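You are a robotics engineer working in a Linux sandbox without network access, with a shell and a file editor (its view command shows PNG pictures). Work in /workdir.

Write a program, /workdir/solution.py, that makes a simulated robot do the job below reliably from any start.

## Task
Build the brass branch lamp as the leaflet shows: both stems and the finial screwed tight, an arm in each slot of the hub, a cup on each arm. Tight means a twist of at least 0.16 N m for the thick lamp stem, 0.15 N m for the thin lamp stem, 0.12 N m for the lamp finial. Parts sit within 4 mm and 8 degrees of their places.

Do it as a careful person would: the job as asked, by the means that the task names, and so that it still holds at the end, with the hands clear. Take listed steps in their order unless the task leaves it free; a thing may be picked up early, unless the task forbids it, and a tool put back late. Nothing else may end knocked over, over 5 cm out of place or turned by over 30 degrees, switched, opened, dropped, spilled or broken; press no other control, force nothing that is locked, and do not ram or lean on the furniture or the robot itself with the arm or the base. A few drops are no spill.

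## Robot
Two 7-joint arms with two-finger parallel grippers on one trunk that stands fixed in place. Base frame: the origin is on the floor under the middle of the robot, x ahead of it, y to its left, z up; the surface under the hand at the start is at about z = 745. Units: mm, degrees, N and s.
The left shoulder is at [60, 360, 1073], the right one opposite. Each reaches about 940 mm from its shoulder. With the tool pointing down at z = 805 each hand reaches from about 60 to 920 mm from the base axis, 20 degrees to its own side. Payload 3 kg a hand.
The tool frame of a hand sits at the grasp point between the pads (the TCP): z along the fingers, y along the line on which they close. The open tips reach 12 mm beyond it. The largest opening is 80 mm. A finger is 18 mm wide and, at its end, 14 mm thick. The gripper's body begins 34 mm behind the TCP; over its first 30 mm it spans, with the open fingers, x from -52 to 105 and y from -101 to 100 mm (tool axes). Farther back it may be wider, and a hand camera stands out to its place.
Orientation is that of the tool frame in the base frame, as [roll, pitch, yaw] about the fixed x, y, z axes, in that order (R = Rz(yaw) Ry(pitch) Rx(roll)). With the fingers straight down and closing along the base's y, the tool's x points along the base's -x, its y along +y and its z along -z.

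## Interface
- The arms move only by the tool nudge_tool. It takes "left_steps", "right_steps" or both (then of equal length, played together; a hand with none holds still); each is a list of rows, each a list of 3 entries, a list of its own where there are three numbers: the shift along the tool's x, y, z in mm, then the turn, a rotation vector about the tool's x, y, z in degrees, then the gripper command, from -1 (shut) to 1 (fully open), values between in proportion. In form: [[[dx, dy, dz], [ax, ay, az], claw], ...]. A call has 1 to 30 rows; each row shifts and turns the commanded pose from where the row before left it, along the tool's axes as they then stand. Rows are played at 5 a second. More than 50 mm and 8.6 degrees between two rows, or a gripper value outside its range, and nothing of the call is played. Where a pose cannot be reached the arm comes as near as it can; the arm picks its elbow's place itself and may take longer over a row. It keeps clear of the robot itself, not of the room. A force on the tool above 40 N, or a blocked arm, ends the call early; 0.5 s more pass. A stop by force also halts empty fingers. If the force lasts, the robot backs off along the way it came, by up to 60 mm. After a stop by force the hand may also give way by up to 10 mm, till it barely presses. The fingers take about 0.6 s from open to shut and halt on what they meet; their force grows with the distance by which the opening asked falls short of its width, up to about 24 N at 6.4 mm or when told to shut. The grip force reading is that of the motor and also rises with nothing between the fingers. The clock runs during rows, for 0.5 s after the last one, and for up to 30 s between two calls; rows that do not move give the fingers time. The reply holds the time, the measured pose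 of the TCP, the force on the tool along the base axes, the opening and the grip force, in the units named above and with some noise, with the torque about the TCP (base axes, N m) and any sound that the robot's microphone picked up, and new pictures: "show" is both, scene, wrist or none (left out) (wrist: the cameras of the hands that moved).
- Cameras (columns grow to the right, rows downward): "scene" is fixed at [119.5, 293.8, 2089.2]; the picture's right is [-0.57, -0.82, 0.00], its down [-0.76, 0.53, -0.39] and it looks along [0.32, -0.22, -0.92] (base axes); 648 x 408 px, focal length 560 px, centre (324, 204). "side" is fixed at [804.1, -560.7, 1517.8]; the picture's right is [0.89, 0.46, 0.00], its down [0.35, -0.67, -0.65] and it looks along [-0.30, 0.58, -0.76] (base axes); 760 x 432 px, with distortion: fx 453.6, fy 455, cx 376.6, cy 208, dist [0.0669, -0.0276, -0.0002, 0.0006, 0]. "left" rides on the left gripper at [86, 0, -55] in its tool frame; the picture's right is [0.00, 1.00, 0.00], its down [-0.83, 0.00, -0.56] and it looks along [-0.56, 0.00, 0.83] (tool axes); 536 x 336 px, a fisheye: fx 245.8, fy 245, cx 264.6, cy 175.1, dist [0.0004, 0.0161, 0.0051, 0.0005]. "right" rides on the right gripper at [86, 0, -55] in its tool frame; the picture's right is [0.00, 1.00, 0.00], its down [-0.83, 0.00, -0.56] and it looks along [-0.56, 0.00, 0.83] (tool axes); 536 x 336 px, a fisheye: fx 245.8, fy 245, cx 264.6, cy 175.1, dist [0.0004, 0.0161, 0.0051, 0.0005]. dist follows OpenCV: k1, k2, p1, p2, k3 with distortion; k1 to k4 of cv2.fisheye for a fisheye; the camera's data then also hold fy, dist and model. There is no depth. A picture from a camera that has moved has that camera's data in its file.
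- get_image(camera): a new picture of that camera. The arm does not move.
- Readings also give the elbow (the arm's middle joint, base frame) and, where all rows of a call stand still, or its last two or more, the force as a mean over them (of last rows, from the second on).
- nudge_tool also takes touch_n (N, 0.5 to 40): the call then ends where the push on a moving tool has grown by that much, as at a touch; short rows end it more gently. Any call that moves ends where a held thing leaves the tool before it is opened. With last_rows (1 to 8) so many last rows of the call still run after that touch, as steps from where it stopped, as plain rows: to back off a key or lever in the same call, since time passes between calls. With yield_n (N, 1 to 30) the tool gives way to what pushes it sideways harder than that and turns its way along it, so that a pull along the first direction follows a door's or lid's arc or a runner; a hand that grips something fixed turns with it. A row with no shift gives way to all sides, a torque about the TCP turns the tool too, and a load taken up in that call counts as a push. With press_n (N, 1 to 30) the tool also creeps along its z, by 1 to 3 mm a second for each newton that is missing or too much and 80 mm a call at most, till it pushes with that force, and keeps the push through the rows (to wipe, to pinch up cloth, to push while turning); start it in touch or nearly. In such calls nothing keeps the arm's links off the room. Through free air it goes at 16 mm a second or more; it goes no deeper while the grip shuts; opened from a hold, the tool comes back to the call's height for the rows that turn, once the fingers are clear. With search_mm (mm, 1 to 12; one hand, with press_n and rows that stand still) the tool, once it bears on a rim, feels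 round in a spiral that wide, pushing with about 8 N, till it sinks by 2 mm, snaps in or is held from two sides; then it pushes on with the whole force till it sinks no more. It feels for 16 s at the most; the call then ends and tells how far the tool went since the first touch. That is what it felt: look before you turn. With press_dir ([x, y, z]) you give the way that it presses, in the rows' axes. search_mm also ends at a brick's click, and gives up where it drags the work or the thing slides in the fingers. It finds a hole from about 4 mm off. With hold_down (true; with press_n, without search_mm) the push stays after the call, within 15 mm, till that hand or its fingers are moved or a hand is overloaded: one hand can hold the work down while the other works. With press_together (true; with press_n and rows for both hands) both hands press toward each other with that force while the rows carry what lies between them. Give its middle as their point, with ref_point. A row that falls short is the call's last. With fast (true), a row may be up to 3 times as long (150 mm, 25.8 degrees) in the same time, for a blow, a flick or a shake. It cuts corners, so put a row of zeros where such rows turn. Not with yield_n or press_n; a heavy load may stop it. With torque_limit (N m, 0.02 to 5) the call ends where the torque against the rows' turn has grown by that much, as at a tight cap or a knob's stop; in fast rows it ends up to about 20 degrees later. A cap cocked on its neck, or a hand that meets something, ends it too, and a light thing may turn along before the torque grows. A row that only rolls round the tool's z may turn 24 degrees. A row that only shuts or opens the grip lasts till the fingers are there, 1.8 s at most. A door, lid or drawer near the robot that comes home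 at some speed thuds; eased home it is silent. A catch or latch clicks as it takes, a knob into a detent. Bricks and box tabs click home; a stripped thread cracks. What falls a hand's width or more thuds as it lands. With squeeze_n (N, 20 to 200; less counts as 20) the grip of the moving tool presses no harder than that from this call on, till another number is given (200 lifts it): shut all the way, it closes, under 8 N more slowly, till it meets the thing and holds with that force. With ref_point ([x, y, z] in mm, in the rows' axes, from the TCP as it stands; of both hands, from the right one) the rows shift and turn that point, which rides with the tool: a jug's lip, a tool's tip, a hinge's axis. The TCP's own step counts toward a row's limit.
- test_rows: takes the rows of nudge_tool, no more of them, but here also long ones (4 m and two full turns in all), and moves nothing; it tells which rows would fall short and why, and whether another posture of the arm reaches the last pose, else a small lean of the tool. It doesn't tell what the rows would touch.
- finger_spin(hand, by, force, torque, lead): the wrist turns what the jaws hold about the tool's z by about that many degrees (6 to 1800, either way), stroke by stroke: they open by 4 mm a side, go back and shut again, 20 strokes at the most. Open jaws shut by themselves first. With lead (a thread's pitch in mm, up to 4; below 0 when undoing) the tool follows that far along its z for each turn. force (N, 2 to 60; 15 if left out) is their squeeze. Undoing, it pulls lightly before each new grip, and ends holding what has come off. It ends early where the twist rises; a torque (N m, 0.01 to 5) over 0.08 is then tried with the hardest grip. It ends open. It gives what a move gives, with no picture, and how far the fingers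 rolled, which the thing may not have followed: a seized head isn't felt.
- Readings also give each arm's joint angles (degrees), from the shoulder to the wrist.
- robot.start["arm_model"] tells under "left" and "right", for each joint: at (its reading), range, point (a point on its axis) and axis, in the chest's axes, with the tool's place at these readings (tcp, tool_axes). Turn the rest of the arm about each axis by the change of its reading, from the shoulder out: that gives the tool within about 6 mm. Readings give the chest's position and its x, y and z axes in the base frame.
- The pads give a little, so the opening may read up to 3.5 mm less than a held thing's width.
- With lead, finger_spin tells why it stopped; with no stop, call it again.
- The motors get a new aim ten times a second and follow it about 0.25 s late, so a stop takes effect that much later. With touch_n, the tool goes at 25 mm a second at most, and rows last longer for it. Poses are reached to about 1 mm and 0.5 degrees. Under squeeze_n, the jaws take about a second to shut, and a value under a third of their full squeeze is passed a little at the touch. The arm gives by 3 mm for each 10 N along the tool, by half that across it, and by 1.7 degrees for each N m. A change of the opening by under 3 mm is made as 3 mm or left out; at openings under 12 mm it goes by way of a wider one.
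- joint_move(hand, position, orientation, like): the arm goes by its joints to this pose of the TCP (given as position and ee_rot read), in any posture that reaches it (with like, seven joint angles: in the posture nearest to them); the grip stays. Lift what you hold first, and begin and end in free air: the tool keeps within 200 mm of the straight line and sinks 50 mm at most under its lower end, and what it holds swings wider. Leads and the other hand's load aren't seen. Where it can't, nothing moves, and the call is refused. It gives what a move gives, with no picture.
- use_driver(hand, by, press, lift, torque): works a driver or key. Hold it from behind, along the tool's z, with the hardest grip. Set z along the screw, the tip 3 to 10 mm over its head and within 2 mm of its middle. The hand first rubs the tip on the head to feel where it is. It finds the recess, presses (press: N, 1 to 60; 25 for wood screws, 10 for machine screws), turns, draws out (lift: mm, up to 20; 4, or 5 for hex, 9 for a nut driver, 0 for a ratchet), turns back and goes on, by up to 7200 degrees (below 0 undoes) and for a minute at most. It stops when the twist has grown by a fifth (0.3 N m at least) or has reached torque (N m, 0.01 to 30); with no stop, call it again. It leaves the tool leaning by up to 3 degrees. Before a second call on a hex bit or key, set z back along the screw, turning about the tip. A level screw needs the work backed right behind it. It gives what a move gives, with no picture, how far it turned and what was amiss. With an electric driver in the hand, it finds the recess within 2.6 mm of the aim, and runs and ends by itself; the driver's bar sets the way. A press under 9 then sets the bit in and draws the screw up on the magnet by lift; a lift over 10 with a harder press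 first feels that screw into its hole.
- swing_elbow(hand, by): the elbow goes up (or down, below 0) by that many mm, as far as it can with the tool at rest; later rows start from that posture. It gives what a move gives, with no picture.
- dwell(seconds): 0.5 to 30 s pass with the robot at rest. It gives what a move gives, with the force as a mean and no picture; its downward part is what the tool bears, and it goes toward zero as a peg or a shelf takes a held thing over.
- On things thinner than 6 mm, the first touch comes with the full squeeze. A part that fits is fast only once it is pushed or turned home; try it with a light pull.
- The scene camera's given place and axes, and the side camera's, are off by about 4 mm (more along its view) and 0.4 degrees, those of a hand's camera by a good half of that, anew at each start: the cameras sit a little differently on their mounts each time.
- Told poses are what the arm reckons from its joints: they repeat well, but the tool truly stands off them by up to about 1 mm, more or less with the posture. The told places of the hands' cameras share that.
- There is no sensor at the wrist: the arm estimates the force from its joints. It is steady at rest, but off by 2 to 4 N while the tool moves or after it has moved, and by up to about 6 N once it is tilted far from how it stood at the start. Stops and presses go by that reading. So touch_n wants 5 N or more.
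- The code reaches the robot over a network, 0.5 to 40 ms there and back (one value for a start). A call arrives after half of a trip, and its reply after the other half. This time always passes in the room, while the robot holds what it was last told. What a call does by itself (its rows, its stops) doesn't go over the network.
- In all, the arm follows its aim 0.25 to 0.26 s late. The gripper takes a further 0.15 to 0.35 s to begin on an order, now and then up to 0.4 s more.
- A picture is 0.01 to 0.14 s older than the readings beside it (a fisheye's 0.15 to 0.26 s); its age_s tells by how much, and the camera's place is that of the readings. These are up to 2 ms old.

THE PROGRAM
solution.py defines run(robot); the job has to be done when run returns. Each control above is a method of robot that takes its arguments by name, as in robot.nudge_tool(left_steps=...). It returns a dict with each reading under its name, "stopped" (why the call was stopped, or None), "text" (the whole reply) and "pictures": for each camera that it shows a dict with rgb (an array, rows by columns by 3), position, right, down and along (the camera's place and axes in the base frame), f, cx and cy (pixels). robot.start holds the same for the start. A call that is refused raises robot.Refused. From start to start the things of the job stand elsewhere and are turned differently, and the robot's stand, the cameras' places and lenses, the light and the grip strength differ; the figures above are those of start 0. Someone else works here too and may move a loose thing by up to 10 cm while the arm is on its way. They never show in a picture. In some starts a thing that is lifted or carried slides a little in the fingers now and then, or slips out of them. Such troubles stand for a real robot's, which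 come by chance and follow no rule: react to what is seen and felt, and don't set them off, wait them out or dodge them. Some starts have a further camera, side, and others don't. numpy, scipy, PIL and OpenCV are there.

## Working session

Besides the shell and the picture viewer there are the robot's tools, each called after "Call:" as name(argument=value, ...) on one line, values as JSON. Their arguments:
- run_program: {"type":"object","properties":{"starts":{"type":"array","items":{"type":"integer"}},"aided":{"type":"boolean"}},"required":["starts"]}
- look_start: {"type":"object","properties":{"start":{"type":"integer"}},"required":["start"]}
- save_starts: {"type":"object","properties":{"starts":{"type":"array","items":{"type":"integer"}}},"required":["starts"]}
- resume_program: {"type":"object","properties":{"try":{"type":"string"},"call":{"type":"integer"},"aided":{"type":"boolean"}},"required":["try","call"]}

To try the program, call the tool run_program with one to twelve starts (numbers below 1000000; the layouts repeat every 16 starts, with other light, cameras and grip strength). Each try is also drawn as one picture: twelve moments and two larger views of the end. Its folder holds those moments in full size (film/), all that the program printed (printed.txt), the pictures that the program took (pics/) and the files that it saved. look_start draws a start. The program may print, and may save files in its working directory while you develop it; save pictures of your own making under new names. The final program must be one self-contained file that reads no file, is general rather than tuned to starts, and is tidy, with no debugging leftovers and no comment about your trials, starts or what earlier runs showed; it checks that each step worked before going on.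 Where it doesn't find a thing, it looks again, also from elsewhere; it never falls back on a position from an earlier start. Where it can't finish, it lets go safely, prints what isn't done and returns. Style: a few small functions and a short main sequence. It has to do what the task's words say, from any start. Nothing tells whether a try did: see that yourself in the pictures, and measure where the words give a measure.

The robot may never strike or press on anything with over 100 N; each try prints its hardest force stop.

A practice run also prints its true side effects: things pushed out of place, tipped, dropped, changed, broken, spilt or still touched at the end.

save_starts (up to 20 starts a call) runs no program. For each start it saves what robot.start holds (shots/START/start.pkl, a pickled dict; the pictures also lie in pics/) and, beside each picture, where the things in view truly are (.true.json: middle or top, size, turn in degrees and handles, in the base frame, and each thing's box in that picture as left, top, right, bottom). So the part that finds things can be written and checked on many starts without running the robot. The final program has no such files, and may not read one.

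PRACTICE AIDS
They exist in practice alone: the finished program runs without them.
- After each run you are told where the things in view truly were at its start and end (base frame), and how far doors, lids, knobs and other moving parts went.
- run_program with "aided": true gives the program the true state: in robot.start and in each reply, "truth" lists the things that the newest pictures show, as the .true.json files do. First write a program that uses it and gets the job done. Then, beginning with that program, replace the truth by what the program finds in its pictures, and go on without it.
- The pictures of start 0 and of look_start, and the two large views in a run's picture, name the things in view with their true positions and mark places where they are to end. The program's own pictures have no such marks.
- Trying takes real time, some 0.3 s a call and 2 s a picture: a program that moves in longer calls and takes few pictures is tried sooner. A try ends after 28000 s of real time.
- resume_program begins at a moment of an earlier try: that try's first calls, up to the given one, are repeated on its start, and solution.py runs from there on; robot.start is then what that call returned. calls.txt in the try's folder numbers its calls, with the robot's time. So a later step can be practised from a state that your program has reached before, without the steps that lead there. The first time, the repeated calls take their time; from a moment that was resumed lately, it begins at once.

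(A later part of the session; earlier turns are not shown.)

```bash
cd /workdir; cat src/h_bench.py src/i_plan.py
```

```text
# ---------------------------------------------------------------- the bench

BACK = shift(z=np.array([0, -25, -60]))   # the way of the tool out of a grasp
BLOCKS = as_balls(np.vstack(apply(RACK, skin([box((-11, 11), (-16, 16), (0, 20))], 4))))
LEAFLET = as_balls(np.array([(170 + 0.736 * z, y, z - 8) for z in range(0, 270, 11) for y in range(-330, 331, 20)]))


def design():
    """The places of all parts in the finished lamp, each on its carrier, in the leaflet's order."""
    column = [Part(FOOT, np.eye(4))]
    for shape in COLUMN:
        column.append(Part(shape, shift(z=shape.seat), column[-1]))
    arms = [Part(ARM, slot, column[2]) for slot in IN_SLOTS]
    return column + arms + [Part(CUP, PIN @ shift(z=CUP.seat), arm) for arm in arms]


class Bench:
    """What the robot knows: where the board is, which parts lie loose and which make up the lamp so far."""

    def __init__(self, robot):
        self.hands = left, right = Hand(robot, "left"), Hand(robot, "right")
        left.other, right.other = right, left
        self.board = find_board([View(robot.start["pictures"][hand.name], hand) for hand in self.hands])
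        self.loose, self.lamp, self.places = [], [], design()
        self.missed = []   # the tool's poses at picks that failed

    def vacant(self):
        return [place for place in self.places if place not in self.lamp]

    def missing(self, shape):
        return KIT[shape] - sum(part.shape is shape for part in self.parts())

    def lying(self, shape):
        return [part for part in self.loose if part.shape is shape]

    def parts(self):
        return self.loose + self.lamp + [hand.part for hand in self.hands if hand.part]

    def obstacles(self, without=None):
        fixed = np.vstack([BLOCKS, LEAFLET]) + [*self.board, BOARD, 0]
        return np.vstack([fixed] + [as_balls(part.cloud) for part in self.parts() if part is not without])

    def height(self, points):
        """How high the lowest of each row of points is above the board or the table."""
        on_board = (np.abs(points[..., :2] - self.board) < (163, 403)).all(-1)
        return (points[..., 2] - np.where(on_board, BOARD, TABLE)).min(-1)

    def peril(self, points):
        """How great the danger is that a load which falls at these points rolls off the table, whose front edge is the board's."""
        off, height = points[..., :2] - self.board, np.maximum(points[..., 2] - BOARD, 0)
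        inside = np.array([163 + off[..., 0], 490 - np.abs(off[..., 1])])
        return (np.exp(-np.maximum(inside, 0) / (20 + height / 2)) + np.clip(1 - inside / 15, 0, 2)).sum(0)

    def tip_height(self, tools, widths):
        """The height of the fingers, shut to these widths or opened."""
        return self.height(np.hstack([apply(tools @ shift(y=side * (widths / 2 + play)), FINGER_CORNERS * [1, side, 1])
                                      for side in (-1, 1) for play in (0, PLAY)]))

    def room(self, hand, tools, joints, widths, balls, play=PLAY, load=np.zeros((0, 3))):
        """How near a hand, its arm and its load come to the balls or to the board, at each pose."""
        if not len(tools):
            return np.zeros(0)
        near = (np.abs(balls[:, :3] - tools[:, :3, 3].mean(0)) < np.ptp(tools[:, :3, 3], axis=0) + 270).all(1)
        sparse = (balls[:, 3] > 0) | (np.arange(len(balls)) % 5 == 0)
        arm = np.hstack([hand.chain.links(joints), as_balls(apply(tools, load), 2)])
        return np.min([hand_room(tools, widths, balls[near], play), ball_room(arm, balls[sparse]),
                       self.height(apply(tools, BODY_CORNERS)), self.height(arm[..., :3] - arm[..., 3:] * Z)], 0)

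    def rate(self, hand, ways, widths, without=None, other=None, margin=0):
        """The cost of each way, a row of the tool's poses, and the joint angles at its poses.

        The other arm counts as parked unless its balls are given.
        """
        balls = np.vstack([self.obstacles(without), hand.other.balls(hand.other.parked) if other is None else other])
        angles, awkward = hand.chain.reach(ways[:, 0])
        joints, room, widths = [], np.full(len(ways), 99.0), np.broadcast_to(widths, len(ways))
        for tools in np.swapaxes(ways, 0, 1):
            joints.append(hand.chain.solve(tools, angles, 5))
            awkward = np.where(np.abs(joints[-1][0] - angles).max(1) < 45, np.maximum(awkward, joints[-1][1]), np.inf)
            angles, live = joints[-1][0], np.isfinite(awkward) & (room > 1)
            room[live] = np.minimum(room[live], self.room(hand, tools[live], angles[live], widths[live], balls) - margin)
        return awkward + np.where(room > 1, 10 / np.maximum(room, 1), np.inf), np.stack([q for q, _ in joints], 1)


# ---------------------------------------------------------------- getting about

def cheapest_route(stations, perils, risk):
    """The stations between the first and the second on the cheapest route, or None; risks are weighed only when needed."""
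    lengths = 30 + (np.abs(stations[:, None] - stations) * [2, 2, 1, 2, 1, 1, 1]).max(2)
    costs, weighed = lengths * (1 + 3 * (perils[:, None] + perils)), set()
    while len(weighed) < 700:
        totals, onward = dijkstra(costs.T, indices=1, return_predecessors=True)
        if np.isinf(totals[0]):
            break
        route = [0]
        while route[-1] != 1:
            route.append(onward[route[-1]])
        legs = set(zip(route, route[1:])) - weighed
        if not legs:
            log("  travel vias", len(route) - 2, "of", len(stations), "checked", len(weighed), "cost %.0f" % totals[0])  #DEV
            return stations[route[1:-1]]
        for leg in legs:
            costs[leg] += risk(*stations[list(leg)])
        weighed |= legs


def stations_near(hand, place, seed):
    """Joint angles, near the seed, for poses of the tool that lie a little way off this one."""
    steps = box((0, -70, 80), (0, 130 * np.sign(hand.chain.points[0, 1])), (0, 50, 110, 190))[1:]
    angles, awkward = hand.chain.solve(np.array([*shift(*steps.T) @ place, place @ BACK[2], place @ shift(z=-150)]), seed)
    return angles[np.isfinite(awkward) & (np.abs(angles - seed).max(1) < 80)]


def travel(bench, hand, goal, joints):
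    """Takes a hand through free air to a pose, by a quick route that keeps clear of everything and its load over the board."""
    balls = np.vstack([bench.obstacles(hand.part)[::3], hand.other.balls()])
    load = apply(hand.part.offset, hand.part.shape.cloud[::8]) if hand.part else np.zeros((0, 3))

    def judge(angles):
        tools = hand.chain.forward(angles)[0]
        tips, spots = bench.tip_height(tools, np.full(len(tools), hand.width)), tools[:, :3, 3]
        perils = bench.peril(apply(tools, load.mean(0))) if hand.part else np.zeros(len(tools))
        return np.minimum(bench.room(hand, tools, angles, hand.width, balls, 0, load), tips), spots, perils

    def risk(first, last):
        rooms, spots, perils = judge(np.linspace(first, last, 4 + int(np.abs(first - last).max() / 5)))
        lack = (np.minimum(22, (end_rooms + 0.3 * cdist(spots, places)).min(1)) - 4 - rooms).max()
        bulge = norm(spots - np.linspace(spots[0], spots[-1], len(spots))).max()
        sag = min(spots[0, 2], spots[-1, 2]) - spots[:, 2].min()
        stray = 50 * (perils - np.linspace(perils[0], perils[-1], len(perils))).sum()
        return np.inf if lack > 9 or bulge > 150 or sag > 35 else (80 if hand.part else 40) * max(lack, 0) + max(stray, 0)

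    ends = np.array([hand.joints, joints])
    end_rooms, places, end_perils = judge(ends)
    vias = np.vstack([stations_near(hand, hand.pose, hand.joints), stations_near(hand, goal, joints),
                      hand.trail, ends.mean(0), (*hand.parked[:6], ends[:, 6].mean())])
    for count in (0, 100, 250):   # where the plain stations are not enough, others are scattered between the ends
        blends = np.random.default_rng(count).dirichlet([0.4, 0.4, 0.2], (count, 7)) @ np.vstack([ends, hand.parked])
        strays = np.random.default_rng(count).normal(np.diagonal(blends, 0, 1, 2), (12, 12, 0, 12, 12, 12, 12))
        stations = np.vstack([vias, np.clip(strays, hand.chain.low, hand.chain.high)])
        rooms, spots, perils = judge(stations)
        good = (rooms > 15) & (np.abs(spots - (560, 0, 1025)) < (260, 560, 235)).all(1)
        route = cheapest_route(np.vstack([ends, stations[good]]), np.r_[end_perils, perils[good]], risk)
        if route is not None:
            hand.trail = np.vstack([hand.joints, route])
            for via in route:
                hand.swing(hand.chain.forward(via[None])[0][0], via)
            return hand.swing(goal, joints)
    raise Trouble(f"the {hand.name} hand finds no clear route")


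def park(bench, hand):
    if np.abs(hand.joints - hand.parked).max() > 12:
        travel(bench, hand, hand.chain.forward(hand.parked[None])[0][0], hand.parked)


def sights(target, headings, slopes, distances, glances=(0,)):
    """The tool's poses in which its camera sees a target, along a heading and down a slope, so far off its own axis."""
    heading, slope, distance, glance = np.transpose(list(product(headings, slopes, distances, glances)))
    eyes = shift(*target) @ turn(Z, heading) @ turn(Y, 90 + slope) @ shift(z=-distance)
    return eyes @ turn(Z, 90) @ turn(X, glance) @ inverse(MOUNT)


def peek(bench, hand, tools, costs, other=None):
    """Takes a picture from the best of these poses; returns a list that is empty if there is room at none."""
    rating, joints = bench.rate(hand, tools[:, None], hand.width, hand.part, other)
    best = np.argmin(rating + costs + hand.effort(joints[:, 0]) / 2)
    if np.isinf(rating[best]):
        return []
    log("  peek", hand.name, "rating %.1f cost %.1f" % (rating[best], costs[best]), "eye", (tools[best] @ MOUNT)[:3, 3], "tilt %.0f" % np.degrees(np.arccos(-tools[best, 2, 2])))  #DEV
    if other is None:
        park(bench, hand.other)
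    travel(bench, hand, tools[best], joints[best, 0])
    return [hand.look()]


def peek_from(bench, hand, eye, heading, slope):
    """Takes a picture from a point, or from farther back if there is no room."""
    distances = np.arange(0, 200, 30)
    return peek(bench, hand, sights(eye, [heading], [slope], distances), distances / 60)


# ---------------------------------------------------------------- looking round

def survey(bench, aside=0):
    """Looks over the whole board and finds the loose parts; the first time it also calibrates the cameras."""
    views, turned = [], []
    for hand, side in zip(bench.hands, (1, -1)):
        for x, y, slope in ((-110, 110, 75), (-40, 110, 58), (-40, 310, 58), (-110, 310, 75)):
            views += peek_from(bench, hand, (*bench.board + (x, side * y + aside), 985), 0, slope)
        for heading in (90, -90) * (not bench.lamp):
            turned += peek_from(bench, hand, (*bench.board + (-60, 250 * side + 20 - 86 * np.sign(heading)), 945), heading, 56)
    if not bench.lamp:
        calibrate(views + turned, landmarks(Brass(views, bench.board)))
        log("calibration", [(hand.camera_error[:3, 3], rotation_vector(hand.camera_error)) for hand in bench.hands])  #DEV
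        bench.board = find_board(views)
    brass = Brass(views, bench.board)
    for place in search(brass, views, FOOT, 1, [BOARD]):
        if not bench.lamp and norm(place[:2, 3] - FOOT_SPOT - bench.board) < 8:
            bench.board = place[:2, 3] - FOOT_SPOT
        bench.lamp = bench.lamp or bench.places[:1]
        bench.lamp[0].put(shift(*place[:2, 3], BOARD))
    bench.loose = []
    for shape in list(KIT)[1:]:
        usual = ([BOARD, BOARD - 4, BOARD + 20], shift(*bench.board, BOARD) @ IN_RACK) if shape is ARM else ([BOARD],)
        for options in (usual, ([TABLE],)):
            if bench.missing(shape):
                bench.loose += [Part(shape, place) for place in search(brass, views, shape, bench.missing(shape), *options)]
    log_bench(bench)  #DEV


# ---------------------------------------------------------------- choosing grasps

HANDOVER, RELAY = 8, 12   # the costs of passing a part to the other hand, and of doing so by way of the board
HOVER = 5                 # how far above its carrier a part is aimed


def seating_ways(bench, hand, shape, goal, grasps, widths):
    """For each grasp the least cost of seating the part with it, the part's pose then, the tool's way and the joint angles on it.

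    The way leads from beside the goal to above it, down and back out.
    """
    goals = goal @ shape.turns
    tools = goals @ grasps[:, None]
    over = shift(z=shape.entry + HOVER) @ tools
    ways = np.stack([np.stack([over @ shift(0, side, -45), over, tools, tools @ BACK[2]], 2) for side in (-60, 60)], 2)
    ways = ways.reshape(-1, 4, 4, 4)
    cost, joints = bench.rate(hand, ways, np.repeat(widths, 2 * len(goals)), hand.part)
    cost += (shape is not ARM) * (np.abs(ways[:, 1, 0, 1]) + hand.effort(joints[:, 0]) / 9)   # fingers left and right, in sight
    cost += 3 * bench.peril(ways[:, 0, :3, 3])
    crossing = (bench.lamp[0].pose - goal)[1, 3] * np.sign(hand.chain.points[0, 1])
    cost += np.clip(crossing - 12, 0, 45)   # an arm that reaches past the lamp leaves the other no room to watch
    best = cost.reshape(len(grasps), -1).argmin(1)
    rows = best + 2 * len(goals) * np.arange(len(grasps))
    return cost[rows], goals[best // 2], ways[rows], joints[rows]


def meeting_places(bench, shape):
    """The poses of a part in which the hands may pass it, over the board: upright, or on its side if it may lie upside down."""
    spots = box(bench.board[0] - np.array([110, 55, 0]), (-260, -170, -70, 70, 190), (840, 890, 970, 1070))
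    tilts = turn(X, np.array([0, 90, -90] if shape in (HUB, DISH, CUP) else [0]))
    return (pose(position=spots)[:, None, None] @ tilts[:, None] @ yaws(30)).reshape(-1, 4, 4)


def crowding(shape, grasp, width, margin=2):
    """While one hand has this grasp, the cost of each turn of each grasp for the other hand."""
    balls = np.vstack([hand_balls(grasp, width, width + 2 * PLAY), hand_balls(grasp @ BACK[1], width + 2 * PLAY)[::3]])
    balls = balls[norm(balls[:, :3]) < 190]
    tools, widths = (shape.turns[:, None] @ shape.grasps).reshape(-1, 4, 4), np.tile(shape.widths, len(shape.turns))
    room = hand_room(tools, widths, balls)
    free = room > margin
    room[free] = np.minimum(room[free], hand_room(tools[free] @ BACK[1], widths[free], balls))
    return np.where(room > margin, 15 / np.maximum(room, 2), np.inf).reshape(len(shape.turns), -1)


@cache
def passes(bench, shape):
    """For each giving hand, the cost of a handover from each grasp to each grasp."""
    tools = meeting_places(bench, shape)[::5, None, None] @ shape.turns[:, None] @ shape.grasps
    awkward = {hand: hand.chain.reach(tools.reshape(-1, 4, 4))[1].reshape(tools.shape[:3]) for hand in bench.hands}
    tight = np.array([crowding(shape, *grasp) for grasp in zip(shape.grasps, shape.widths)])
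    return {hand: HANDOVER + (awkward[hand][:, 0, :, None, None] + awkward[hand.other][:, None] + tight).min((0, 2))
            for hand in bench.hands}


def relay_cost(shape, direct):
    """For each grasp, the cost of setting the part down and picking it up anew: small if it then stands upright."""
    return RELAY + min(cost.min() for cost in direct.values()) + np.where(shape.seating & (shape is not ARM), 0, 35)


def prospects(bench, shape, goal):
    """For each hand and grasp, the cost of seating the part at once, and the least cost by any means."""
    direct = {hand: np.full(len(shape.grasps), np.inf) for hand in bench.hands}
    for hand, cost in direct.items():
        cost[shape.seating] = seating_ways(bench, hand, shape, goal, shape.grasps[shape.seating], shape.widths[shape.seating])[0]
    relayed = relay_cost(shape, direct)
    least = first = {hand: np.minimum(direct[hand], relayed) for hand in direct}
    for _ in range(3):
        least = {hand: np.minimum(first[hand], (passes(bench, shape)[hand] + least[hand.other]).min(1)) for hand in direct}
    return direct, least


PLAIN = shift(y=np.array([0, -4, 4]))   # small changes to a grasp, and larger ones for a part that is hemmed in
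STRAINED = turn(Y, np.array([0, -20, 20, -38, 38]))[:, None] @ turn(box((0, -11, 11), [0], (0, -14, 14)))
LIFT = shift(z=35)


def approaches(bench, part, changes):
    """The tool's poses on a loose part, levelled, changed and raised to clear the board, with their costs, grasps and turns."""
    shape, changes = part.shape, changes.reshape(-1, 4, 4)
    options = np.array(list(product(range(len(shape.turns)), range(len(shape.grasps)), (0, 1, 2), range(len(changes)))))
    ideal = part.pose @ shape.turns[options[:, 0]] @ shape.grasps[options[:, 1]]
    levelling = np.degrees(np.arctan2(ideal[:, 2, 1], -ideal[:, 2, 2])) * options[:, 2] / 2
    tools = ideal @ turn(X, levelling) @ changes[options[:, 3]]
    distinct = (np.abs(levelling) > 2) | (options[:, 2] == 0)
    keep = (np.maximum(ideal, tools)[:, 2, 2] < -0.4) & (np.abs(levelling) < 25) & distinct
    (turns, holds, _, change), ideal, tools, levelling = options[keep].T, ideal[keep], tools[keep], levelling[keep]
    widths, (aside, strain) = shape.widths[holds], gap(changes[change], np.eye(4))
    sunk = np.maximum(0.5 - bench.tip_height(tools, widths), 0)
    tools = shift(z=sunk) @ tools
    loss = np.max([apply((tools - ideal) @ shift(y=side * widths / 2), 12 * Z)[:, 2] for side in (-1, 1)], 0)
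    cost = (loss / 4) ** 2 + np.abs(levelling) / 30 + 3 * (1 + tools[:, 2, 2]) + aside / 2 + strain / 8
    keep = (loss < 7.5) & (widths + 2 * aside < 75)
    return tools[keep], cost[keep], holds[keep], turns[keep]


Pick = namedtuple("Pick", "cost hand part tool hold turn joints")


def picks_of(bench, hands, part, changes, least, earlier):
    """The ways to pick up a part, given the later costs of each grasp; those near an earlier choice are cheaper."""
    tools, cost, holds, turns = approaches(bench, part, changes)
    if earlier:
        cost += gap(tools, earlier.tool)[1] / 15 + gap(tools, earlier.tool)[0] / 10
    misses = sum((gap(tools, tool)[0] < 12) & (np.abs(tools[:, :3, 1] @ tool[:3, 1]) > 0.95) for tool in bench.missed)
    cost += np.where(misses < 2, 30 * misses, np.inf)
    cost += min(norm((part.pose - bench.lamp[0].pose)[:2, 3]), 200) / 15   # parts near the lamp go before it spreads
    ways = np.stack([tools, LIFT @ tools, tools @ BACK[1], tools @ BACK[2]], 1)
    for hand in hands:
        rating, joints = bench.rate(hand, ways, part.shape.widths[holds], part)
        rating += cost + (least[hand][holds] if least else 0)
        for i in np.flatnonzero(np.isfinite(rating)):
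            yield Pick(rating[i], hand, part, tools[i], holds[i], part.shape.turns[turns[i]], joints[i, -1])


def best_pick(bench, hands, parts, changes, least=None, earlier=None):
    """The cheapest way to pick up one of the parts, or None."""
    picks = [pick for part in parts for pick in picks_of(bench, hands, part, changes, least, earlier)]
    log("  strained", len(picks)) if changes is STRAINED else None  #DEV
    return min(picks, key=lambda pick: pick.cost, default=None)


def in_the_way(bench, parts, changes, least):
    """The loose parts that hinder what would otherwise be the best pick of one of these."""
    cleared = copy(bench)
    cleared.loose = []
    choice = best_pick(cleared, bench.hands, parts, changes, least)
    return [other for other in bench.loose if choice and other is not choice.part
            and hand_room(choice.tool @ BACK, choice.part.shape.widths[choice.hold], as_balls(other.cloud)).min() < 3]


def next_pick(bench, shape, least):
    """The best pick of a part of this shape or, if all are hemmed in, of a part that is in the way, or None."""
    parts = bench.lying(shape)
    for changes in (PLAIN, STRAINED):
        choice = (best_pick(bench, bench.hands, parts, changes, least)
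                  or best_pick(bench, bench.hands, in_the_way(bench, parts, changes, least), changes))
        if choice:
            return choice
```

```bash
cd /workdir; cat src/j_carry.py
```

```text
# ---------------------------------------------------------------- taking and passing parts

def close_on(hand, part, hold):
    """Shuts the fingers on a part; tells whether they hold it as meant."""
    hand.grip(0)
    if hand.width > part.shape.widths[hold] + 2:   # a part that lies askew needs time to turn
        hand.play(still=5)
    log("  width", hand.width, "nominal", part.shape.widths[hold])  #DEV
    return abs(hand.width - part.shape.widths[hold]) < 2.5 + 0.05 * hand.width


def take(hand, part, hold, ideal):
    """Records a part in the hand, squared by the pads; ideal is where the tool would be for an exact grasp."""
    off = inverse(ideal) @ hand.pose
    grasp = part.shape.grasps[hold] @ shift(off[0, 3], 0, off[2, 3]) @ turn(Y, rotation_vector(off)[1])
    part.put(hand.pose @ inverse(grasp), hand)
    hand.part, hand.hold = part, hold


def check_hold(hand, views):
    """Measures how the part sits in the fingers; tells whether it was made out."""
    part = hand.part
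    if hand.empty:
        raise Trouble(f"the {part.shape.name} has slipped out")
    alone = all(view.hand is hand for view in views)   # its own camera judges distance badly, and tells only of a clear slide
    tilt = 0.4 if part.shape.widths[hand.hold] < 5 else 1.8   # the pads keep a flat part square
    result = locate(part.shape, part.pose, views, [1 if alone else 2, 0.6, 2.5, tilt, 4, tilt], hand.pose)
    if result.support < 0.6:
        slid = locate(part.shape, part.pose, views, [4, 0.6, 5, 3, 14, 3], hand.pose)
        result = slid if slid.support > 0.6 and slid.merit > result.merit + 15 else result
    change = inverse(hand.pose) @ result.pose @ inverse(part.pose) @ hand.pose  #DEV
    log("  hold", part.shape.name, "support %.2f" % result.support, result.merit, "change", change[:3, 3], rotation_vector(change))  #DEV
    if result.support > 0.45 and not (alone and np.less(gap(result.pose @ hand.grasp, hand.pose), (5, 12)).all()):
        part.put(result.pose, hand)
    tru(part)  #DEV
    return result.support > 0.45


def release(hand):
    """Opens the fingers where they are; returns the part that they held."""
    part, hand.part = hand.part, None
    if part:
        part.put(part.pose)
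    if hand.opening < 1:
        hand.grip(hand.width + 2 * PLAY)
    return part


def let_go(hand):
    release(hand)
    hand.move(hand.aim @ BACK[2])


def pick(bench, choice, least=None):
    """Looks at the chosen part from close by, adjusts the grasp to it and lifts it; returns the hand."""
    hand, part, shape = choice.hand, choice.part, choice.part.shape
    log("pick", shape.name, hand.name, "hold", choice.hold, "cost %.1f" % choice.cost, brief(part.pose))  #DEV
    park(bench, hand.other)
    for _ in range(3):
        travel(bench, hand, choice.tool @ BACK[2], choice.joints)
        result = locate(shape, part.pose, [hand.look()], FLAT)
        log("  see support %.2f" % result.support, "moved", gap(result.pose, part.pose))  #DEV
        part.put(result.pose)
        tru(part)  #DEV
        choice = result.support > 0.35 and (best_pick(bench, [hand], [part], PLAIN, least, choice)
                                            or best_pick(bench, [hand], [part], STRAINED, least, choice))
        if not choice:
            raise Trouble(f"the {shape.name} is not where it was")
        if np.less(gap(hand.pose, choice.tool @ BACK[2]), (20, 20)).all():
            break
    width = shape.widths[choice.hold]
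    hand.opening = min(width + 2 * PLAY, 80)
    hand.move(choice.tool @ BACK[1], 12)
    low = bench.tip_height(choice.tool[None], np.array([width]))[0] < 1.5
    short = hand.feel(choice.tool @ shift(z=1.5 * low), 3)
    log("  short %.1f" % short, "low", low)  #DEV
    if short > 4.5 or not close_on(hand, part, choice.hold):
        bench.missed.append(choice.tool)
        let_go(hand)
        raise Trouble(f"the {shape.name} was not gripped")
    bench.loose.remove(part)
    take(hand, part, choice.hold, part.pose @ choice.turn @ shape.grasps[choice.hold])
    hand.move(LIFT @ hand.aim, 12)
    check_hold(hand, [hand.look()])
    return hand


def meeting(bench, giver, least):
    """The best way for the other hand to take a part over: its grasp, and both hands' poses and joint angles."""
    taker, shape = giver.other, giver.part.shape
    places = meeting_places(bench, shape)
    places = places[ball_room(as_balls(apply(places, shape.middle)[:, None], 75), bench.obstacles(giver.part)) > 0]
    after = crowding(shape, giver.grasp, giver.width) + least[taker]
    first, giving = bench.rate(giver, (places @ giver.grasp)[:, None] @ BACK[[2, 0]], giver.width, giver.part, margin=20)
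    first += giver.effort(giving[:, 1]) + 12 * bench.peril(apply(places, shape.middle))
    places, first, giving = (column[np.argsort(first)[:300]] for column in (places, first, giving[:, 1]))
    options = []
    for index in np.argsort(after, None)[:6]:
        turned, hold = np.unravel_index(index, after.shape)
        grasp = shape.turns[turned] @ shape.grasps[hold]
        ways = (places @ grasp)[:, None] @ BACK[[0, 2]]
        second, taking = bench.rate(taker, ways, shape.widths[hold], giver.part, margin=20)
        cost = first + second + after[turned, hold] + taker.effort(taking[:, 1])
        options += [(cost[i], hold, grasp, places[i], giving[i], taking[i]) for i in np.flatnonzero(np.isfinite(cost))]
    for cost, hold, grasp, place, giving, taking in sorted(options, key=lambda option: option[0]):
        arms = ball_room(taker.chain.links(taking), giver.balls(giving)).min()
        if min(arms, ball_room(giver.chain.links(giving[None]), taker.balls(taking[0]))[0]) > 35:
            log("handover", giver.name, "to hold", hold, "cost %.1f" % cost, brief(place))  #DEV
            return hold, grasp, place, giving, taking[1]


def hand_over(bench, giver, hold, grasp, place, giving, taking):
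    """Passes a part to the other hand, unless it is seen to have slid to where that grasp has no room."""
    taker, part = giver.other, giver.part
    park(bench, taker)
    travel(bench, giver, place @ giver.grasp, giving)
    travel(bench, taker, part.pose @ grasp @ BACK[2], taking)
    if not check_hold(giver, [giver.look(), taker.look()]):
        raise Trouble(f"the {part.shape.name} is not seen in the fingers")
    turned = gap(part.shape.turns @ part.shape.grasps[hold], grasp)[1].argmin()
    if np.isinf(crowding(part.shape, giver.grasp, giver.width, 0)[turned, hold]) or gap(part.pose, place)[1] > 20:
        return
    taker.opening = min(part.shape.widths[hold] + 2 * PLAY, 80)
    taker.move(part.pose @ grasp @ shift(z=-45), 8)
    if taker.feel(part.pose @ grasp) > 4.5 or not close_on(taker, part, hold):
        let_go(taker)
        raise Trouble(f"the {part.shape.name} was not handed over")
    ideal = part.pose @ grasp
    release(giver)
    take(taker, part, hold, ideal)
    giver.move(giver.aim @ BACK[2])
    check_hold(taker, [giver.look(), taker.look()])


def resting_poses(hand):
    """How the held part may be set down on the origin, and at what cost; as a last resort it is left to topple."""
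    shape = hand.part.shape
    rests = [min(rest @ shape.turns, key=lambda turned: (turned @ hand.grasp)[2, 2]) for rest in shape.rests]
    for rest, cost in [(rest, 0) for rest in rests] + [(DOWN @ hand.part.offset, 60)]:
        rest = shift(*-apply(rest, shape.middle)[:2], -apply(rest, shape.cloud)[:, 2].min()) @ rest
        fall = max(0, -2 - apply(rest @ hand.grasp, finger_points(hand.width, FINGER_CORNERS))[:, 2].min())
        if (rest @ hand.grasp)[2, 2] < -0.6:
            yield shift(z=fall) @ rest, cost + 3 * fall + 3 * (rest @ hand.grasp)[2, 2]


def put_down(bench, hand, taker=None):
    """Sets the held part down in a free spot of the board; with a taker, in one where that hand can pick it up."""
    part, shape = hand.part, hand.part.shape
    spots = np.array([(x, y) for x in range(-110, 111, 22) for y in range(-350, 351, 25)]) + bench.board
    free = np.minimum(cKDTree(bench.obstacles(part)[:, :2]).query(spots)[0], norm(spots - bench.lamp[0].pose[:2, 3]) - 125)
    free = np.minimum(free - norm(shape.cloud - shape.middle).max(), 25)
    spots = spots[np.argsort(norm(spots - (400, 0 if taker else hand.pose[1, 3])) - 20 * free)[:16]]
    rests, costs = map(np.array, zip(*resting_poses(hand)))
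    places = (shift(*spots.T, BOARD)[:, None, None] @ yaws(45)[:, None] @ rests).reshape(-1, 4, 4)
    tools = places @ hand.grasp
    cost, joints = bench.rate(hand, np.stack([tools @ BACK[2], tools, shift(z=40) @ tools], 1), hand.width, part)
    if taker:
        cost += np.minimum(bench.rate(taker, (places @ shape.grasps[0])[:, None] @ BACK, shape.widths[0], part)[0], 50)
    best = np.argmin(cost + np.resize(costs, len(cost)))
    if np.isinf(cost[best]):
        raise Trouble(f"there is no place for the {shape.name}")
    log("put down", brief(places[best]), cost[best], costs[best % len(costs)])  #DEV
    park(bench, hand.other)
    travel(bench, hand, shift(z=40) @ tools[best], joints[best, 2])
    hand.feel(shift(z=-2) @ tools[best], 3)
    part.put(places[best])
    bench.loose.append(part)
    let_go(hand)


def uncover(bench, shape):
    """Moves a part out from under the branches, taking off the cups and arms above it; tells whether that can be done."""
    bare = copy(bench)
    bare.lamp = bench.lamp[:1 + len(COLUMN)]
    wanted = best_pick(bare, bench.hands, bench.lying(shape), STRAINED)
    while wanted and bench.lamp != bare.lamp:
        carriers = [part.carrier for part in bench.lamp]
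        place = min((part for part in bench.lamp if part.shape in (ARM, CUP) and part not in carriers),
                    key=lambda part: norm((part.pose - wanted.tool)[:2, 3]))
        bench.lamp.remove(place)
        bench.loose.append(Part(place.shape, place.pose))
        choice = best_pick(bench, bench.hands, bench.loose[-1:], PLAIN)
        if not choice:
            break
        put_down(bench, pick(bench, choice))
        choice = best_pick(bench, bench.hands, [wanted.part], STRAINED)
        if choice:
            put_down(bench, pick(bench, choice))
            return True
    return False


def fetch(bench, shape, goal):
    """Gets a part into a hand, and into a grasp, that can seat it at the goal."""
    direct, least = prospects(bench, shape, goal)
    log("fetch", shape.name, brief(goal), "direct", [cost[shape.seating] for cost in direct.values()])  #DEV
    for _ in range(10):
        hand = next((hand for hand in bench.hands if hand.part), None)
        if not hand:
            choice = next_pick(bench, shape, least)
            if not choice:
                raise Trouble(f"a {shape.name} lay under the branches" if uncover(bench, shape) else f"no {shape.name} can be taken")
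            hand = pick(bench, choice, least if choice.part.shape is shape else None)
        if hand.part.shape is not shape:
            put_down(bench, hand)
            continue
        now = np.inf
        if shape.seating[hand.hold] and hand.grasp[2, 2] < (-0.98 if shape.thread else 0):
            now = seating_ways(bench, hand, shape, goal, hand.grasp[None], hand.width)[0][0]
        passed = (passes(bench, shape)[hand][hand.hold] + least[hand.other]).min()
        relayed = relay_cost(shape, direct)[hand.hold]
        if now <= min(passed, relayed) + 2 and np.isfinite(now):
            return hand
        way = passed < relayed and meeting(bench, hand, least)
        if way:
            hand_over(bench, hand, *way)
        else:
            put_down(bench, hand, min(direct, key=lambda other: direct[other].min()))
    raise Trouble(f"no hand can seat the {shape.name}")
```

```bash
cd /workdir; cat src/k_fit.py src/l_main.py
```

```text
# ---------------------------------------------------------------- looking at the lamp

def fit_lamp(bench, views, doubt, pivot):
    """The fit of the lamp as a whole."""
    foot = bench.lamp[0]
    outline = Outline([apply(inverse(foot.pose) @ part.pose, piece) for part in bench.lamp for piece in part.shape.pieces])
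    result = locate(outline, foot.pose, views, doubt, pivot)
    log("  lamp", views[0].hand.name, "support %.2f" % result.support, result.merit, "moved", (result.pose - foot.pose)[:3, 3], "to", result.pose[:2, 3])  #DEV
    return result


def find_lamp(bench, views):
    """Corrects where the lamp stands."""
    result = views and fit_lamp(bench, views, [4, 4, 0.01, 0.01, 0.01, 0.01], bench.lamp[0].pose)
    if not result or result.support < 0.4:
        raise Trouble("the lamp is not seen where it was")
    bench.lamp[0].put(result.pose)


def aligned(bench, view):
    """A view, corrected by the lamp in it: the arms reckon their places a little differently, and the lamp may give."""
    result = fit_lamp(bench, [view], [2, 2, 1, 0.15, 0.15, 0.15], view.frame)
    if result.support > 0.4:
        view.told = bench.lamp[0].pose @ inverse(result.pose) @ view.told
    return view


def find_slots(bench, views):
    """Corrects how the hub is turned, by its slots and by the arms in them, which have some play."""
    arms, marks = [place for place in bench.places if place.shape is ARM], copy(SLOTS)
    marks.outlines = [Outline([apply(arm.offset, piece) for piece in ARM.pieces]) if arm in bench.lamp else Outline([slot], True)
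                      for arm, slot in zip(arms, SLOTS.pieces)]
    hub = arms[0].carrier
    fits = [fit(marks, hub.pose @ turn(Z, yaw), views, [0.3, 0.3, 0.05, 0.01, 0.01, 6], hub.pose) for yaw in range(-32, 33, 8)]
    best = max(fits, key=lambda result: result.merit)
    log("  slots", [(round(f.support, 2), round(rotation_vector(inverse(hub.pose) @ f.pose)[2], 1)) for f in fits])  #DEV
    if best.support < 0.25:
        raise Trouble("the hub's slots are not seen")
    yaw = rotation_vector(inverse(hub.pose) @ best.pose)[2]
    if abs(yaw) > 2 * any(arm in bench.lamp for arm in arms):
        hub.put(hub.pose @ turn(Z, yaw), hub.carrier)
    tru(hub)  #DEV


def height_over(part, goal):
    return apply(part.pose - goal, part.shape.tip)[2]


def on_lamp(shape, goal, views, height=0):
    """The fit of a part at its place on the lamp, or so high above that place."""
    doubt = [0.4, 0.4, 3, 0.7, 1.5, 1.5] if shape is ARM else [0.4, 0.4, 3, 1.5, 1.5, 8]
    guesses = shift(z=np.unique([0, np.clip(round(height), 0, shape.entry)])) @ goal
    result = max((locate(shape, guess, views, doubt, guess @ shift(*shape.tip)) for guess in guesses), key=lambda one: one.merit)
    off = inverse(goal) @ result.pose  #DEV
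    log("  seated?", shape.name, "support %.2f" % result.support, result.merit, off[:3, 3], rotation_vector(off))  #DEV
    tru(Part(shape, result.pose))  #DEV
    return result


def sits(result, goal):
    off = inverse(goal) @ result.pose
    return result.support > 0.45 and -4.5 < off[2, 3] < 3 and off[2, 2] > 0.993


def sight_costs(target, tools, obstacles, spare):
    """What distance and hindrances cost the camera at these poses; what is within spare of the target does not hinder."""
    rays = (tools @ MOUNT)[:, :3, 3] - target
    beams = as_balls(target + (rays / norm(rays)[:, None])[:, None] * np.arange(spare, 150, 9)[:, None])
    return norm(rays) / 60 + np.clip(12 - ball_room(beams, np.vstack(obstacles)), 0, None) / 2


def look_at_lamp(bench):
    """Looks at the lamp from both sides."""
    views = []
    for hand, heading in zip(bench.hands, (-60, 60)):
        eye = apply(bench.lamp[0].pose @ turn(Z, heading), (-165, 0, 255))
        views += peek_from(bench, hand, eye, heading, 42)
    find_lamp(bench, views)
    return views


def look_closely(bench, place):
    """Looks at a place on the lamp with each hand, from close by."""
    target = apply(place.pose, place.shape.middle)
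    tools = sights(target, range(0, 360, 20), (25, 40, 55), (150, 190, 240))
    others = [as_balls(part.cloud[::2]) for part in bench.lamp if part not in (place, place.carrier)]
    costs = sight_costs(target, tools, others, 30)
    costs += 4 * (place.shape is ARM) * ((tools @ MOUNT)[:, :3, 2] @ place.pose[:3, 0]) ** 2
    return [aligned(bench, view) for hand in bench.hands for view in peek(bench, hand, tools, costs)]


def watch(bench, hand, way, joints):
    """Brings the other hand to where its camera sees from the side what this one seats; returns that view in a list."""
    watcher, tip = hand.other, apply(way[1] @ hand.part.offset, hand.part.shape.tip)
    if watcher.width < 75:
        watcher.grip(80)
    tools = sights(tip, range(0, 360, 15), (10, 20, 30), (160, 190, 220, 260), (-5, 10, 24))
    tools = tools[tools[:, 2, 2] < -0.62]
    rays = (tools @ MOUNT)[:, :3, 3] - tip
    rays /= norm(rays)[:, None]
    costs = sight_costs(tip, tools, [hand_balls(way[1], hand.width), *(as_balls(part.cloud[::2]) for part in bench.lamp)], 15)
    costs += 4 * rays[:, 2] + 5 * (rays @ way[1, :3, 0]) ** 2
    body = [as_balls(apply(tool, BODY_SKIN[::5]), 20) for tool in way]
    return peek(bench, watcher, tools, costs, np.vstack([*body, *hand.chain.links(joints), hand.balls()]) + [0, 0, 0, 12])


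# ---------------------------------------------------------------- seating parts

SWEEP = np.array([(x, y * way, 0) for x, way in ((0, 1), (0.6, -1), (-0.6, 1)) for y in (1, 0, -1)] + [(0, 0, 0)])


def rocked(shape, place, angle):
    """A part's pose, turned about its tip so that the outer end of an arm comes up."""
    return place @ shift(*shape.tip) @ turn(Y, -angle) @ shift(*-shape.tip)


def check_aim(hand, look):
    """Measures the hold from the side; a clear tilt counts only if the hand's own camera agrees."""
    before = hand.part.offset
    if check_hold(hand, look()) and gap(before, hand.part.offset)[1] < 2.5:
        return True
    hand.part.offset = before
    return check_hold(hand, look(own=True))


def lower(hand, aim, radius):
    """Lowers the held part till it has entered, feeling round if it meets a rim; returns how it is pushed aside there."""
    shape = hand.part.shape
    hand.aim = between(hand.aim, hand.pose, 0.5)
    hand.go(shift(z=shape.entry + 2) @ aim @ hand.grasp)
    unloaded, target = hand.force, shift(z=max(shape.entry - 6, shape.thread - 0.5)) @ aim @ hand.grasp
    short = hand.feel(target, 2)
    if short > 1.2:
        hand.play(shift(*(radius * SWEEP @ aim[:3, :3].T + max(short - 1.5, 0) * Z).T) @ target)
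        hand.feel(target, 2)
    log("  short %.1f, then at %.1f" % (short, height_over(hand.part, aim)))  #DEV
    return (hand.force - unloaded)[:2]


def insert(hand, goal, look):
    """Aims the held part and lowers it onto its carrier; tells whether it has gone in."""
    part, shape = hand.part, hand.part.shape
    aim = rocked(shape, goal @ shift(x=0.5), 2) if shape is ARM else goal   # an arm jams if its outer end hangs down
    for radius in (1.5, 2.2, 1.2):
        hand.move(aim @ shift(3.5 * (shape is ARM), 0, shape.entry + HOVER) @ hand.grasp, 15)
        if check_aim(hand, look):
            push = lower(hand, aim, radius)
            check_aim(hand, look)
            log("  tip off", apply(inverse(goal) @ part.pose, shape.tip) - shape.tip, "entry", shape.entry)  #DEV
            if height_over(part, goal) < shape.entry - (0.4 if shape.thread else 3):
                return True
            aim = shift(*np.clip(push / 5, -1, 1)) @ aim   # a chamfer pushes toward the middle of the hole
    return False


def press_home(hand, goal):
    """Pushes a part that has gone in the rest of the way down, and rocks it where it jams."""
    part = hand.part
    for _ in range(3 if part.shape is ARM else 1):
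        if hand.feel(shift(z=-max(height_over(part, goal), 0) - 1) @ hand.aim, 2, 9) < 2:
            break
        hand.go(rocked(part.shape, part.pose, 2.5) @ hand.grasp)
    log("  pressed to %.1f" % height_over(part, goal))  #DEV


def settle(bench, hand, goal, eyes):
    """Presses the held part home and lets go, and grips it again while it is seen to stay high; tells whether it sits."""
    part = hand.part
    for attempt in range(3):
        press_home(hand, goal)
        release(hand)
        result = on_lamp(part.shape, goal, [aligned(bench, eye.look()) for eye in eyes], height_over(part, goal))
        if sits(result, goal):
            return True
        if attempt == 2 or result.support < 0.45 or not close_on(hand, part, hand.hold):
            return False
        hand.part = part
        part.put(result.pose, hand)
        hand.go(rocked(part.shape, part.pose, 3 * (part.shape is ARM)) @ hand.grasp)


def snug(hand):
    """A last twist with the full grip, till the fingers slip; it also draws up the threads below."""
    opening = hand.opening
    hand.grip(0)
    hand.play(hand.aim @ turn(Z, np.arange(2, 15, 2)), still=2, torque_limit=0.6)
    loaded = hand.torque[2]  #DEV
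    hand.grip(opening)
    log("  TWIST %.2f" % (loaded - hand.torque[2]))  #DEV


def tighten(hand, shape, twist, least=0):
    """Turns the part between the fingers; tells whether, after at least so many degrees, the twist rose above that given."""
    turned = 0
    for margin in (1.5, 1.5, 1.5, 1.25, 1.1):   # a weak grip slips before the larger margin is reached
        reply = hand.read(hand.robot.finger_spin(hand=hand.name, by=1440, force=15, torque=margin * twist, lead=1.25))
        hand.aim, hand.opening = hand.pose, float(hand.width)
        turned += abs(reply["fingers rolled"])
        if "rose to the torque" in reply["text"] and turned >= least:
            snug(hand)
            return True
        if "hold nothing" in reply["text"]:
            hand.grip(shape.widths[0] + 2 * PLAY)
            break
    return False


def screw(bench, hand, goal):
    """Screws the held part down its stud; tells whether it has become tight."""
    shape = release(hand).shape
    park(bench, hand.other)
    heading = np.degrees(np.arctan2(hand.pose[1, 1], hand.pose[0, 1])) - 90
    hand.move(pose(position=(*goal[:2, 3], hand.pose[2, 3])) @ turn(Z, heading) @ DOWN)
    return tighten(hand, shape, shape.twist, 600)


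def present(bench, hand, place):
    """Brings the held part near its place, and the other hand to watch; returns the goal as seen, the way and the side views."""
    _, (goal,), (way,), (joints,) = seating_ways(bench, hand, place.shape, place.pose, hand.grasp[None], hand.width)
    place.put(goal, place.carrier)
    log("seat", place.shape.name, hand.name, brief(goal))  #DEV
    park(bench, hand.other)
    travel(bench, hand, way[0], joints[0])
    views = [hand.look()]
    find_lamp(bench, views)
    check_hold(hand, views)
    side = [aligned(bench, view) for view in watch(bench, hand, way, joints)]
    if not check_hold(hand, views + side) or gap(goal @ hand.grasp, way[2])[1] > 12:
        raise Trouble(f"the {place.shape.name} has slid in the fingers")
    carrier = place.carrier.pose
    if place.shape is CUP:   # an arm has play in its slot
        carrier = fit(ARM, carrier, views + side, [0.4, 0.4, 0.4, 0.5, 0.7, 1.5], carrier @ shift(*ARM.tip)).pose
        log("  arm at", (carrier - place.carrier.pose)[:3, 3], rotation_vector(inverse(place.carrier.pose) @ carrier))  #DEV
    return carrier @ place.offset, way, side


def seat(bench, hand, place):
    """Seats the held part in its place, under the eye of the other hand, and lets go of it."""
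    shape = place.shape
    goal, way, side = present(bench, hand, place)

    def look(own=shape in (CUP, HUB)):   # from the side, a finger hides most of a cup, and the hub's top mirrors the room
        return [aligned(bench, hand.other.look()) for _ in side] + ([hand.look()] if own or not side else [])

    try:
        if not insert(hand, goal, look):
            raise Trouble(f"the {shape.name} does not go in")
    except Trouble:
        hand.feel(shift(z=(way[1] - hand.pose)[2, 3]) @ hand.aim, 5, 15)
        hand.feel(way[0], 10, 12)
        raise
    seated = screw(bench, hand, goal) if shape.thread else settle(bench, hand, goal, bench.hands if side else [hand])
    if seated:
        bench.lamp.append(place)
    let_go(hand)
    if not seated:
        raise Trouble(f"the {shape.name} does not sit right")


# ---------------------------------------------------------------- the job

def free_hands(bench):
    """Backs the hands away from whatever they are close to, and sets down what they hold."""
    for hand in bench.hands:
        hand.play(still=2)
        if hand.empty:
            release(hand)
        balls = np.vstack([bench.obstacles(hand.part), hand.other.balls()])
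        if hand.pose[2, 3] < BOARD + 40 or hand_room(hand.pose[None], hand.width, balls)[0] < 12:
            hand.feel(LIFT @ hand.aim if hand.part else hand.aim @ BACK[2], 10, 12)
    for hand in bench.hands:
        if hand.part:
            put_down(bench, hand)


def find_strays(bench):
    """Looks for missing parts on the lamp itself, at the places that they were meant for."""
    views = []
    for place in bench.vacant():
        if bench.missing(place.shape) and (place.carrier in bench.lamp or place.shape is CUP and len(bench.lamp) > len(COLUMN)):
            views = views or look_at_lamp(bench)
            result = on_lamp(place.shape, place.pose, views)
            if sits(result, place.pose) and result.support > 0.55 and place.carrier in bench.lamp:
                bench.lamp.append(place)
                continue
            result = max((locate(place.shape, shift(z=up) @ place.pose, views, ASKEW) for up in (4, place.shape.entry)),
                         key=lambda result: result.merit)
            if result.support > 0.55:
                result = locate(place.shape, result.pose, views + look_closely(bench, place), ASKEW)
            if result.support > 0.55:
                bench.loose.append(Part(place.shape, result.pose))


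def look_round(bench, setbacks):
    """Finds the parts; after a setback, and while any is missing, it looks from elsewhere."""
    for aside in np.roll((0, -70, 70), setbacks // 2):
        survey(bench, aside)
        if bench.lamp:
            find_strays(bench)
        if not any(bench.missing(shape) for shape in KIT):
            return
    if not bench.lamp:
        raise Trouble("the foot is not found")


def draw_near(bench, hand):
    """Slides the lamp by its thick stem toward the robot, if its far side would be out of reach."""
    foot = bench.lamp[0]
    moves = np.array([(-x, y, 0) for x in range(0, 46, 15) for y in (-20, 0, 20) if np.hypot(x, y) < 48])
    others = cKDTree(np.vstack([part.cloud for part in bench.loose] + [BLOCKS[:, :3] + (*bench.board, 0)])[:, :2])
    ends = foot.pose[:2, 3] + moves[:, :2]
    room = others.query(ends)[0]
    move = moves[np.argmin(np.maximum(ends[:, 0], 650) + norm(moves) / 20 - np.minimum(room, 110) / 3 + 99 * (room < 74))]
    log("draw near", move)  #DEV
    if move[0]:
        hand.feel(hand.aim @ inverse(BACK[2]), 10)
        hand.grip(0)
        hand.move(shift(*move) @ hand.aim, 5)
        foot.put(shift(*move) @ foot.pose)
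        let_go(hand)


def turn_hub(bench, hub):
    """Chooses the turn of the hub at which the hands reach its slots most easily."""
    turns = hub.pose @ turn(Z, np.arange(0, 72, 6))
    tools = shift(z=30) @ turns[:, None, None] @ IN_SLOTS[:, None] @ ARM.grasps[1:3]
    awkward = np.min([hand.chain.reach(tools.reshape(-1, 4, 4))[1] for hand in bench.hands], 0)
    cost = np.minimum(awkward.reshape(tools.shape[:3]).min(2), 20).sum(1)
    log("hub turn", cost)  #DEV
    hub.put(turns[np.argmin(cost + np.roll(cost, 1) + np.roll(cost, -1))], hub.carrier)


def mount(bench, place):
    hand = fetch(bench, place.shape, place.pose)
    seat(bench, hand, place)
    return hand


def build_column(bench):
    for place in bench.vacant():
        if place.shape is HUB:
            turn_hub(bench, place)
        if place.shape in COLUMN:
            hand = mount(bench, place)
            if place.shape is THICK:
                draw_near(bench, hand)
            checkpoint(bench)  #DEV


def build_branches(bench):
    """Mounts the arms from the farthest to the nearest, then the cups from left to right."""
    find_slots(bench, look_at_lamp(bench))
    for shape, axis in ((ARM, 0), (CUP, 1)):
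        for place in sorted(bench.vacant(), key=lambda place: -place.pose[axis, 3]):
            if place.shape is shape:
                mount(bench, place)
                checkpoint(bench)  #DEV


def retighten(bench):
    """Twists the finial once more: the three threads lie in a row, so each of them bears that twist."""
    finial = bench.places[len(COLUMN)]
    choice = best_pick(bench, bench.hands, [finial], PLAIN[:1])
    if not choice:
        raise Trouble("the finial is out of reach")
    hand, grasp = choice.hand, inverse(finial.pose) @ choice.tool
    park(bench, hand.other)
    travel(bench, hand, choice.tool @ BACK[2], choice.joints)
    find_lamp(bench, [hand.look()])
    hand.opening = FINIAL.widths[0] + 2 * PLAY
    hand.move(finial.pose @ grasp @ BACK[1], 12)
    tight = hand.feel(finial.pose @ grasp, 3) < 3 and tighten(hand, FINIAL, THICK.twist)
    let_go(hand)
    checkpoint(bench)  #DEV
    if not tight:
        raise Trouble("the threads are not felt to be tight")


def inspect(bench):
    """Looks over the arms and cups once more; one that does not sit right no longer counts as mounted."""
    views = look_at_lamp(bench)
    find_slots(bench, views)
    for part in [part for part in bench.lamp if part.shape in (ARM, CUP)]:
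        if not (sits(on_lamp(part.shape, part.pose, views), part.pose)
                or sits(on_lamp(part.shape, part.pose, look_closely(bench, part)), part.pose)):
            bench.lamp = [other for other in bench.lamp if part not in (other, other.carrier)]
            raise Trouble(f"one {part.shape.name} no longer sits right")


def build(bench):
    """Builds on from what stands; after trouble it looks round anew, as long as that leads further."""
    progress = []
    while len(progress) < 16 and progress.count(len(bench.lamp)) < 5:
        try:
            free_hands(bench)
            look_round(bench, len(progress))
            build_column(bench)
            build_branches(bench)
            retighten(bench)
            inspect(bench)
            return True
        except Exception as trouble:
            print("Setback:", trouble)
            log("UNEXPECTED", __import__("traceback").format_exc()) if not isinstance(trouble, Trouble) else None  #DEV
            log("TROUBLE", trouble)  #DEV
            on_trouble(bench)  #DEV
            progress.append(len(bench.lamp))
    return False


def clear_away(bench):
    """Empties and parks the hands; what cannot be set down in a chosen spot is lowered where it is."""
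    with suppress(Exception):
        free_hands(bench)
    for hand in bench.hands:
        try:
            if hand.part:
                hand.feel(shift(z=TABLE - hand.pose[2, 3]) @ hand.aim)
                let_go(hand)
            park(bench, hand)
        except Exception as trouble:
            print(f"Not done: the {hand.name} hand is not parked, as", trouble)


def run(robot):
    warnings.simplefilter("ignore")
    bench = Bench(robot)
    inspected = build(bench)
    clear_away(bench)
    if inspected:
        print("The lamp is built.")
    else:
        print("Not done:", ", ".join([place.shape.name for place in bench.vacant()] + ["the last check of threads and seats"]))
```

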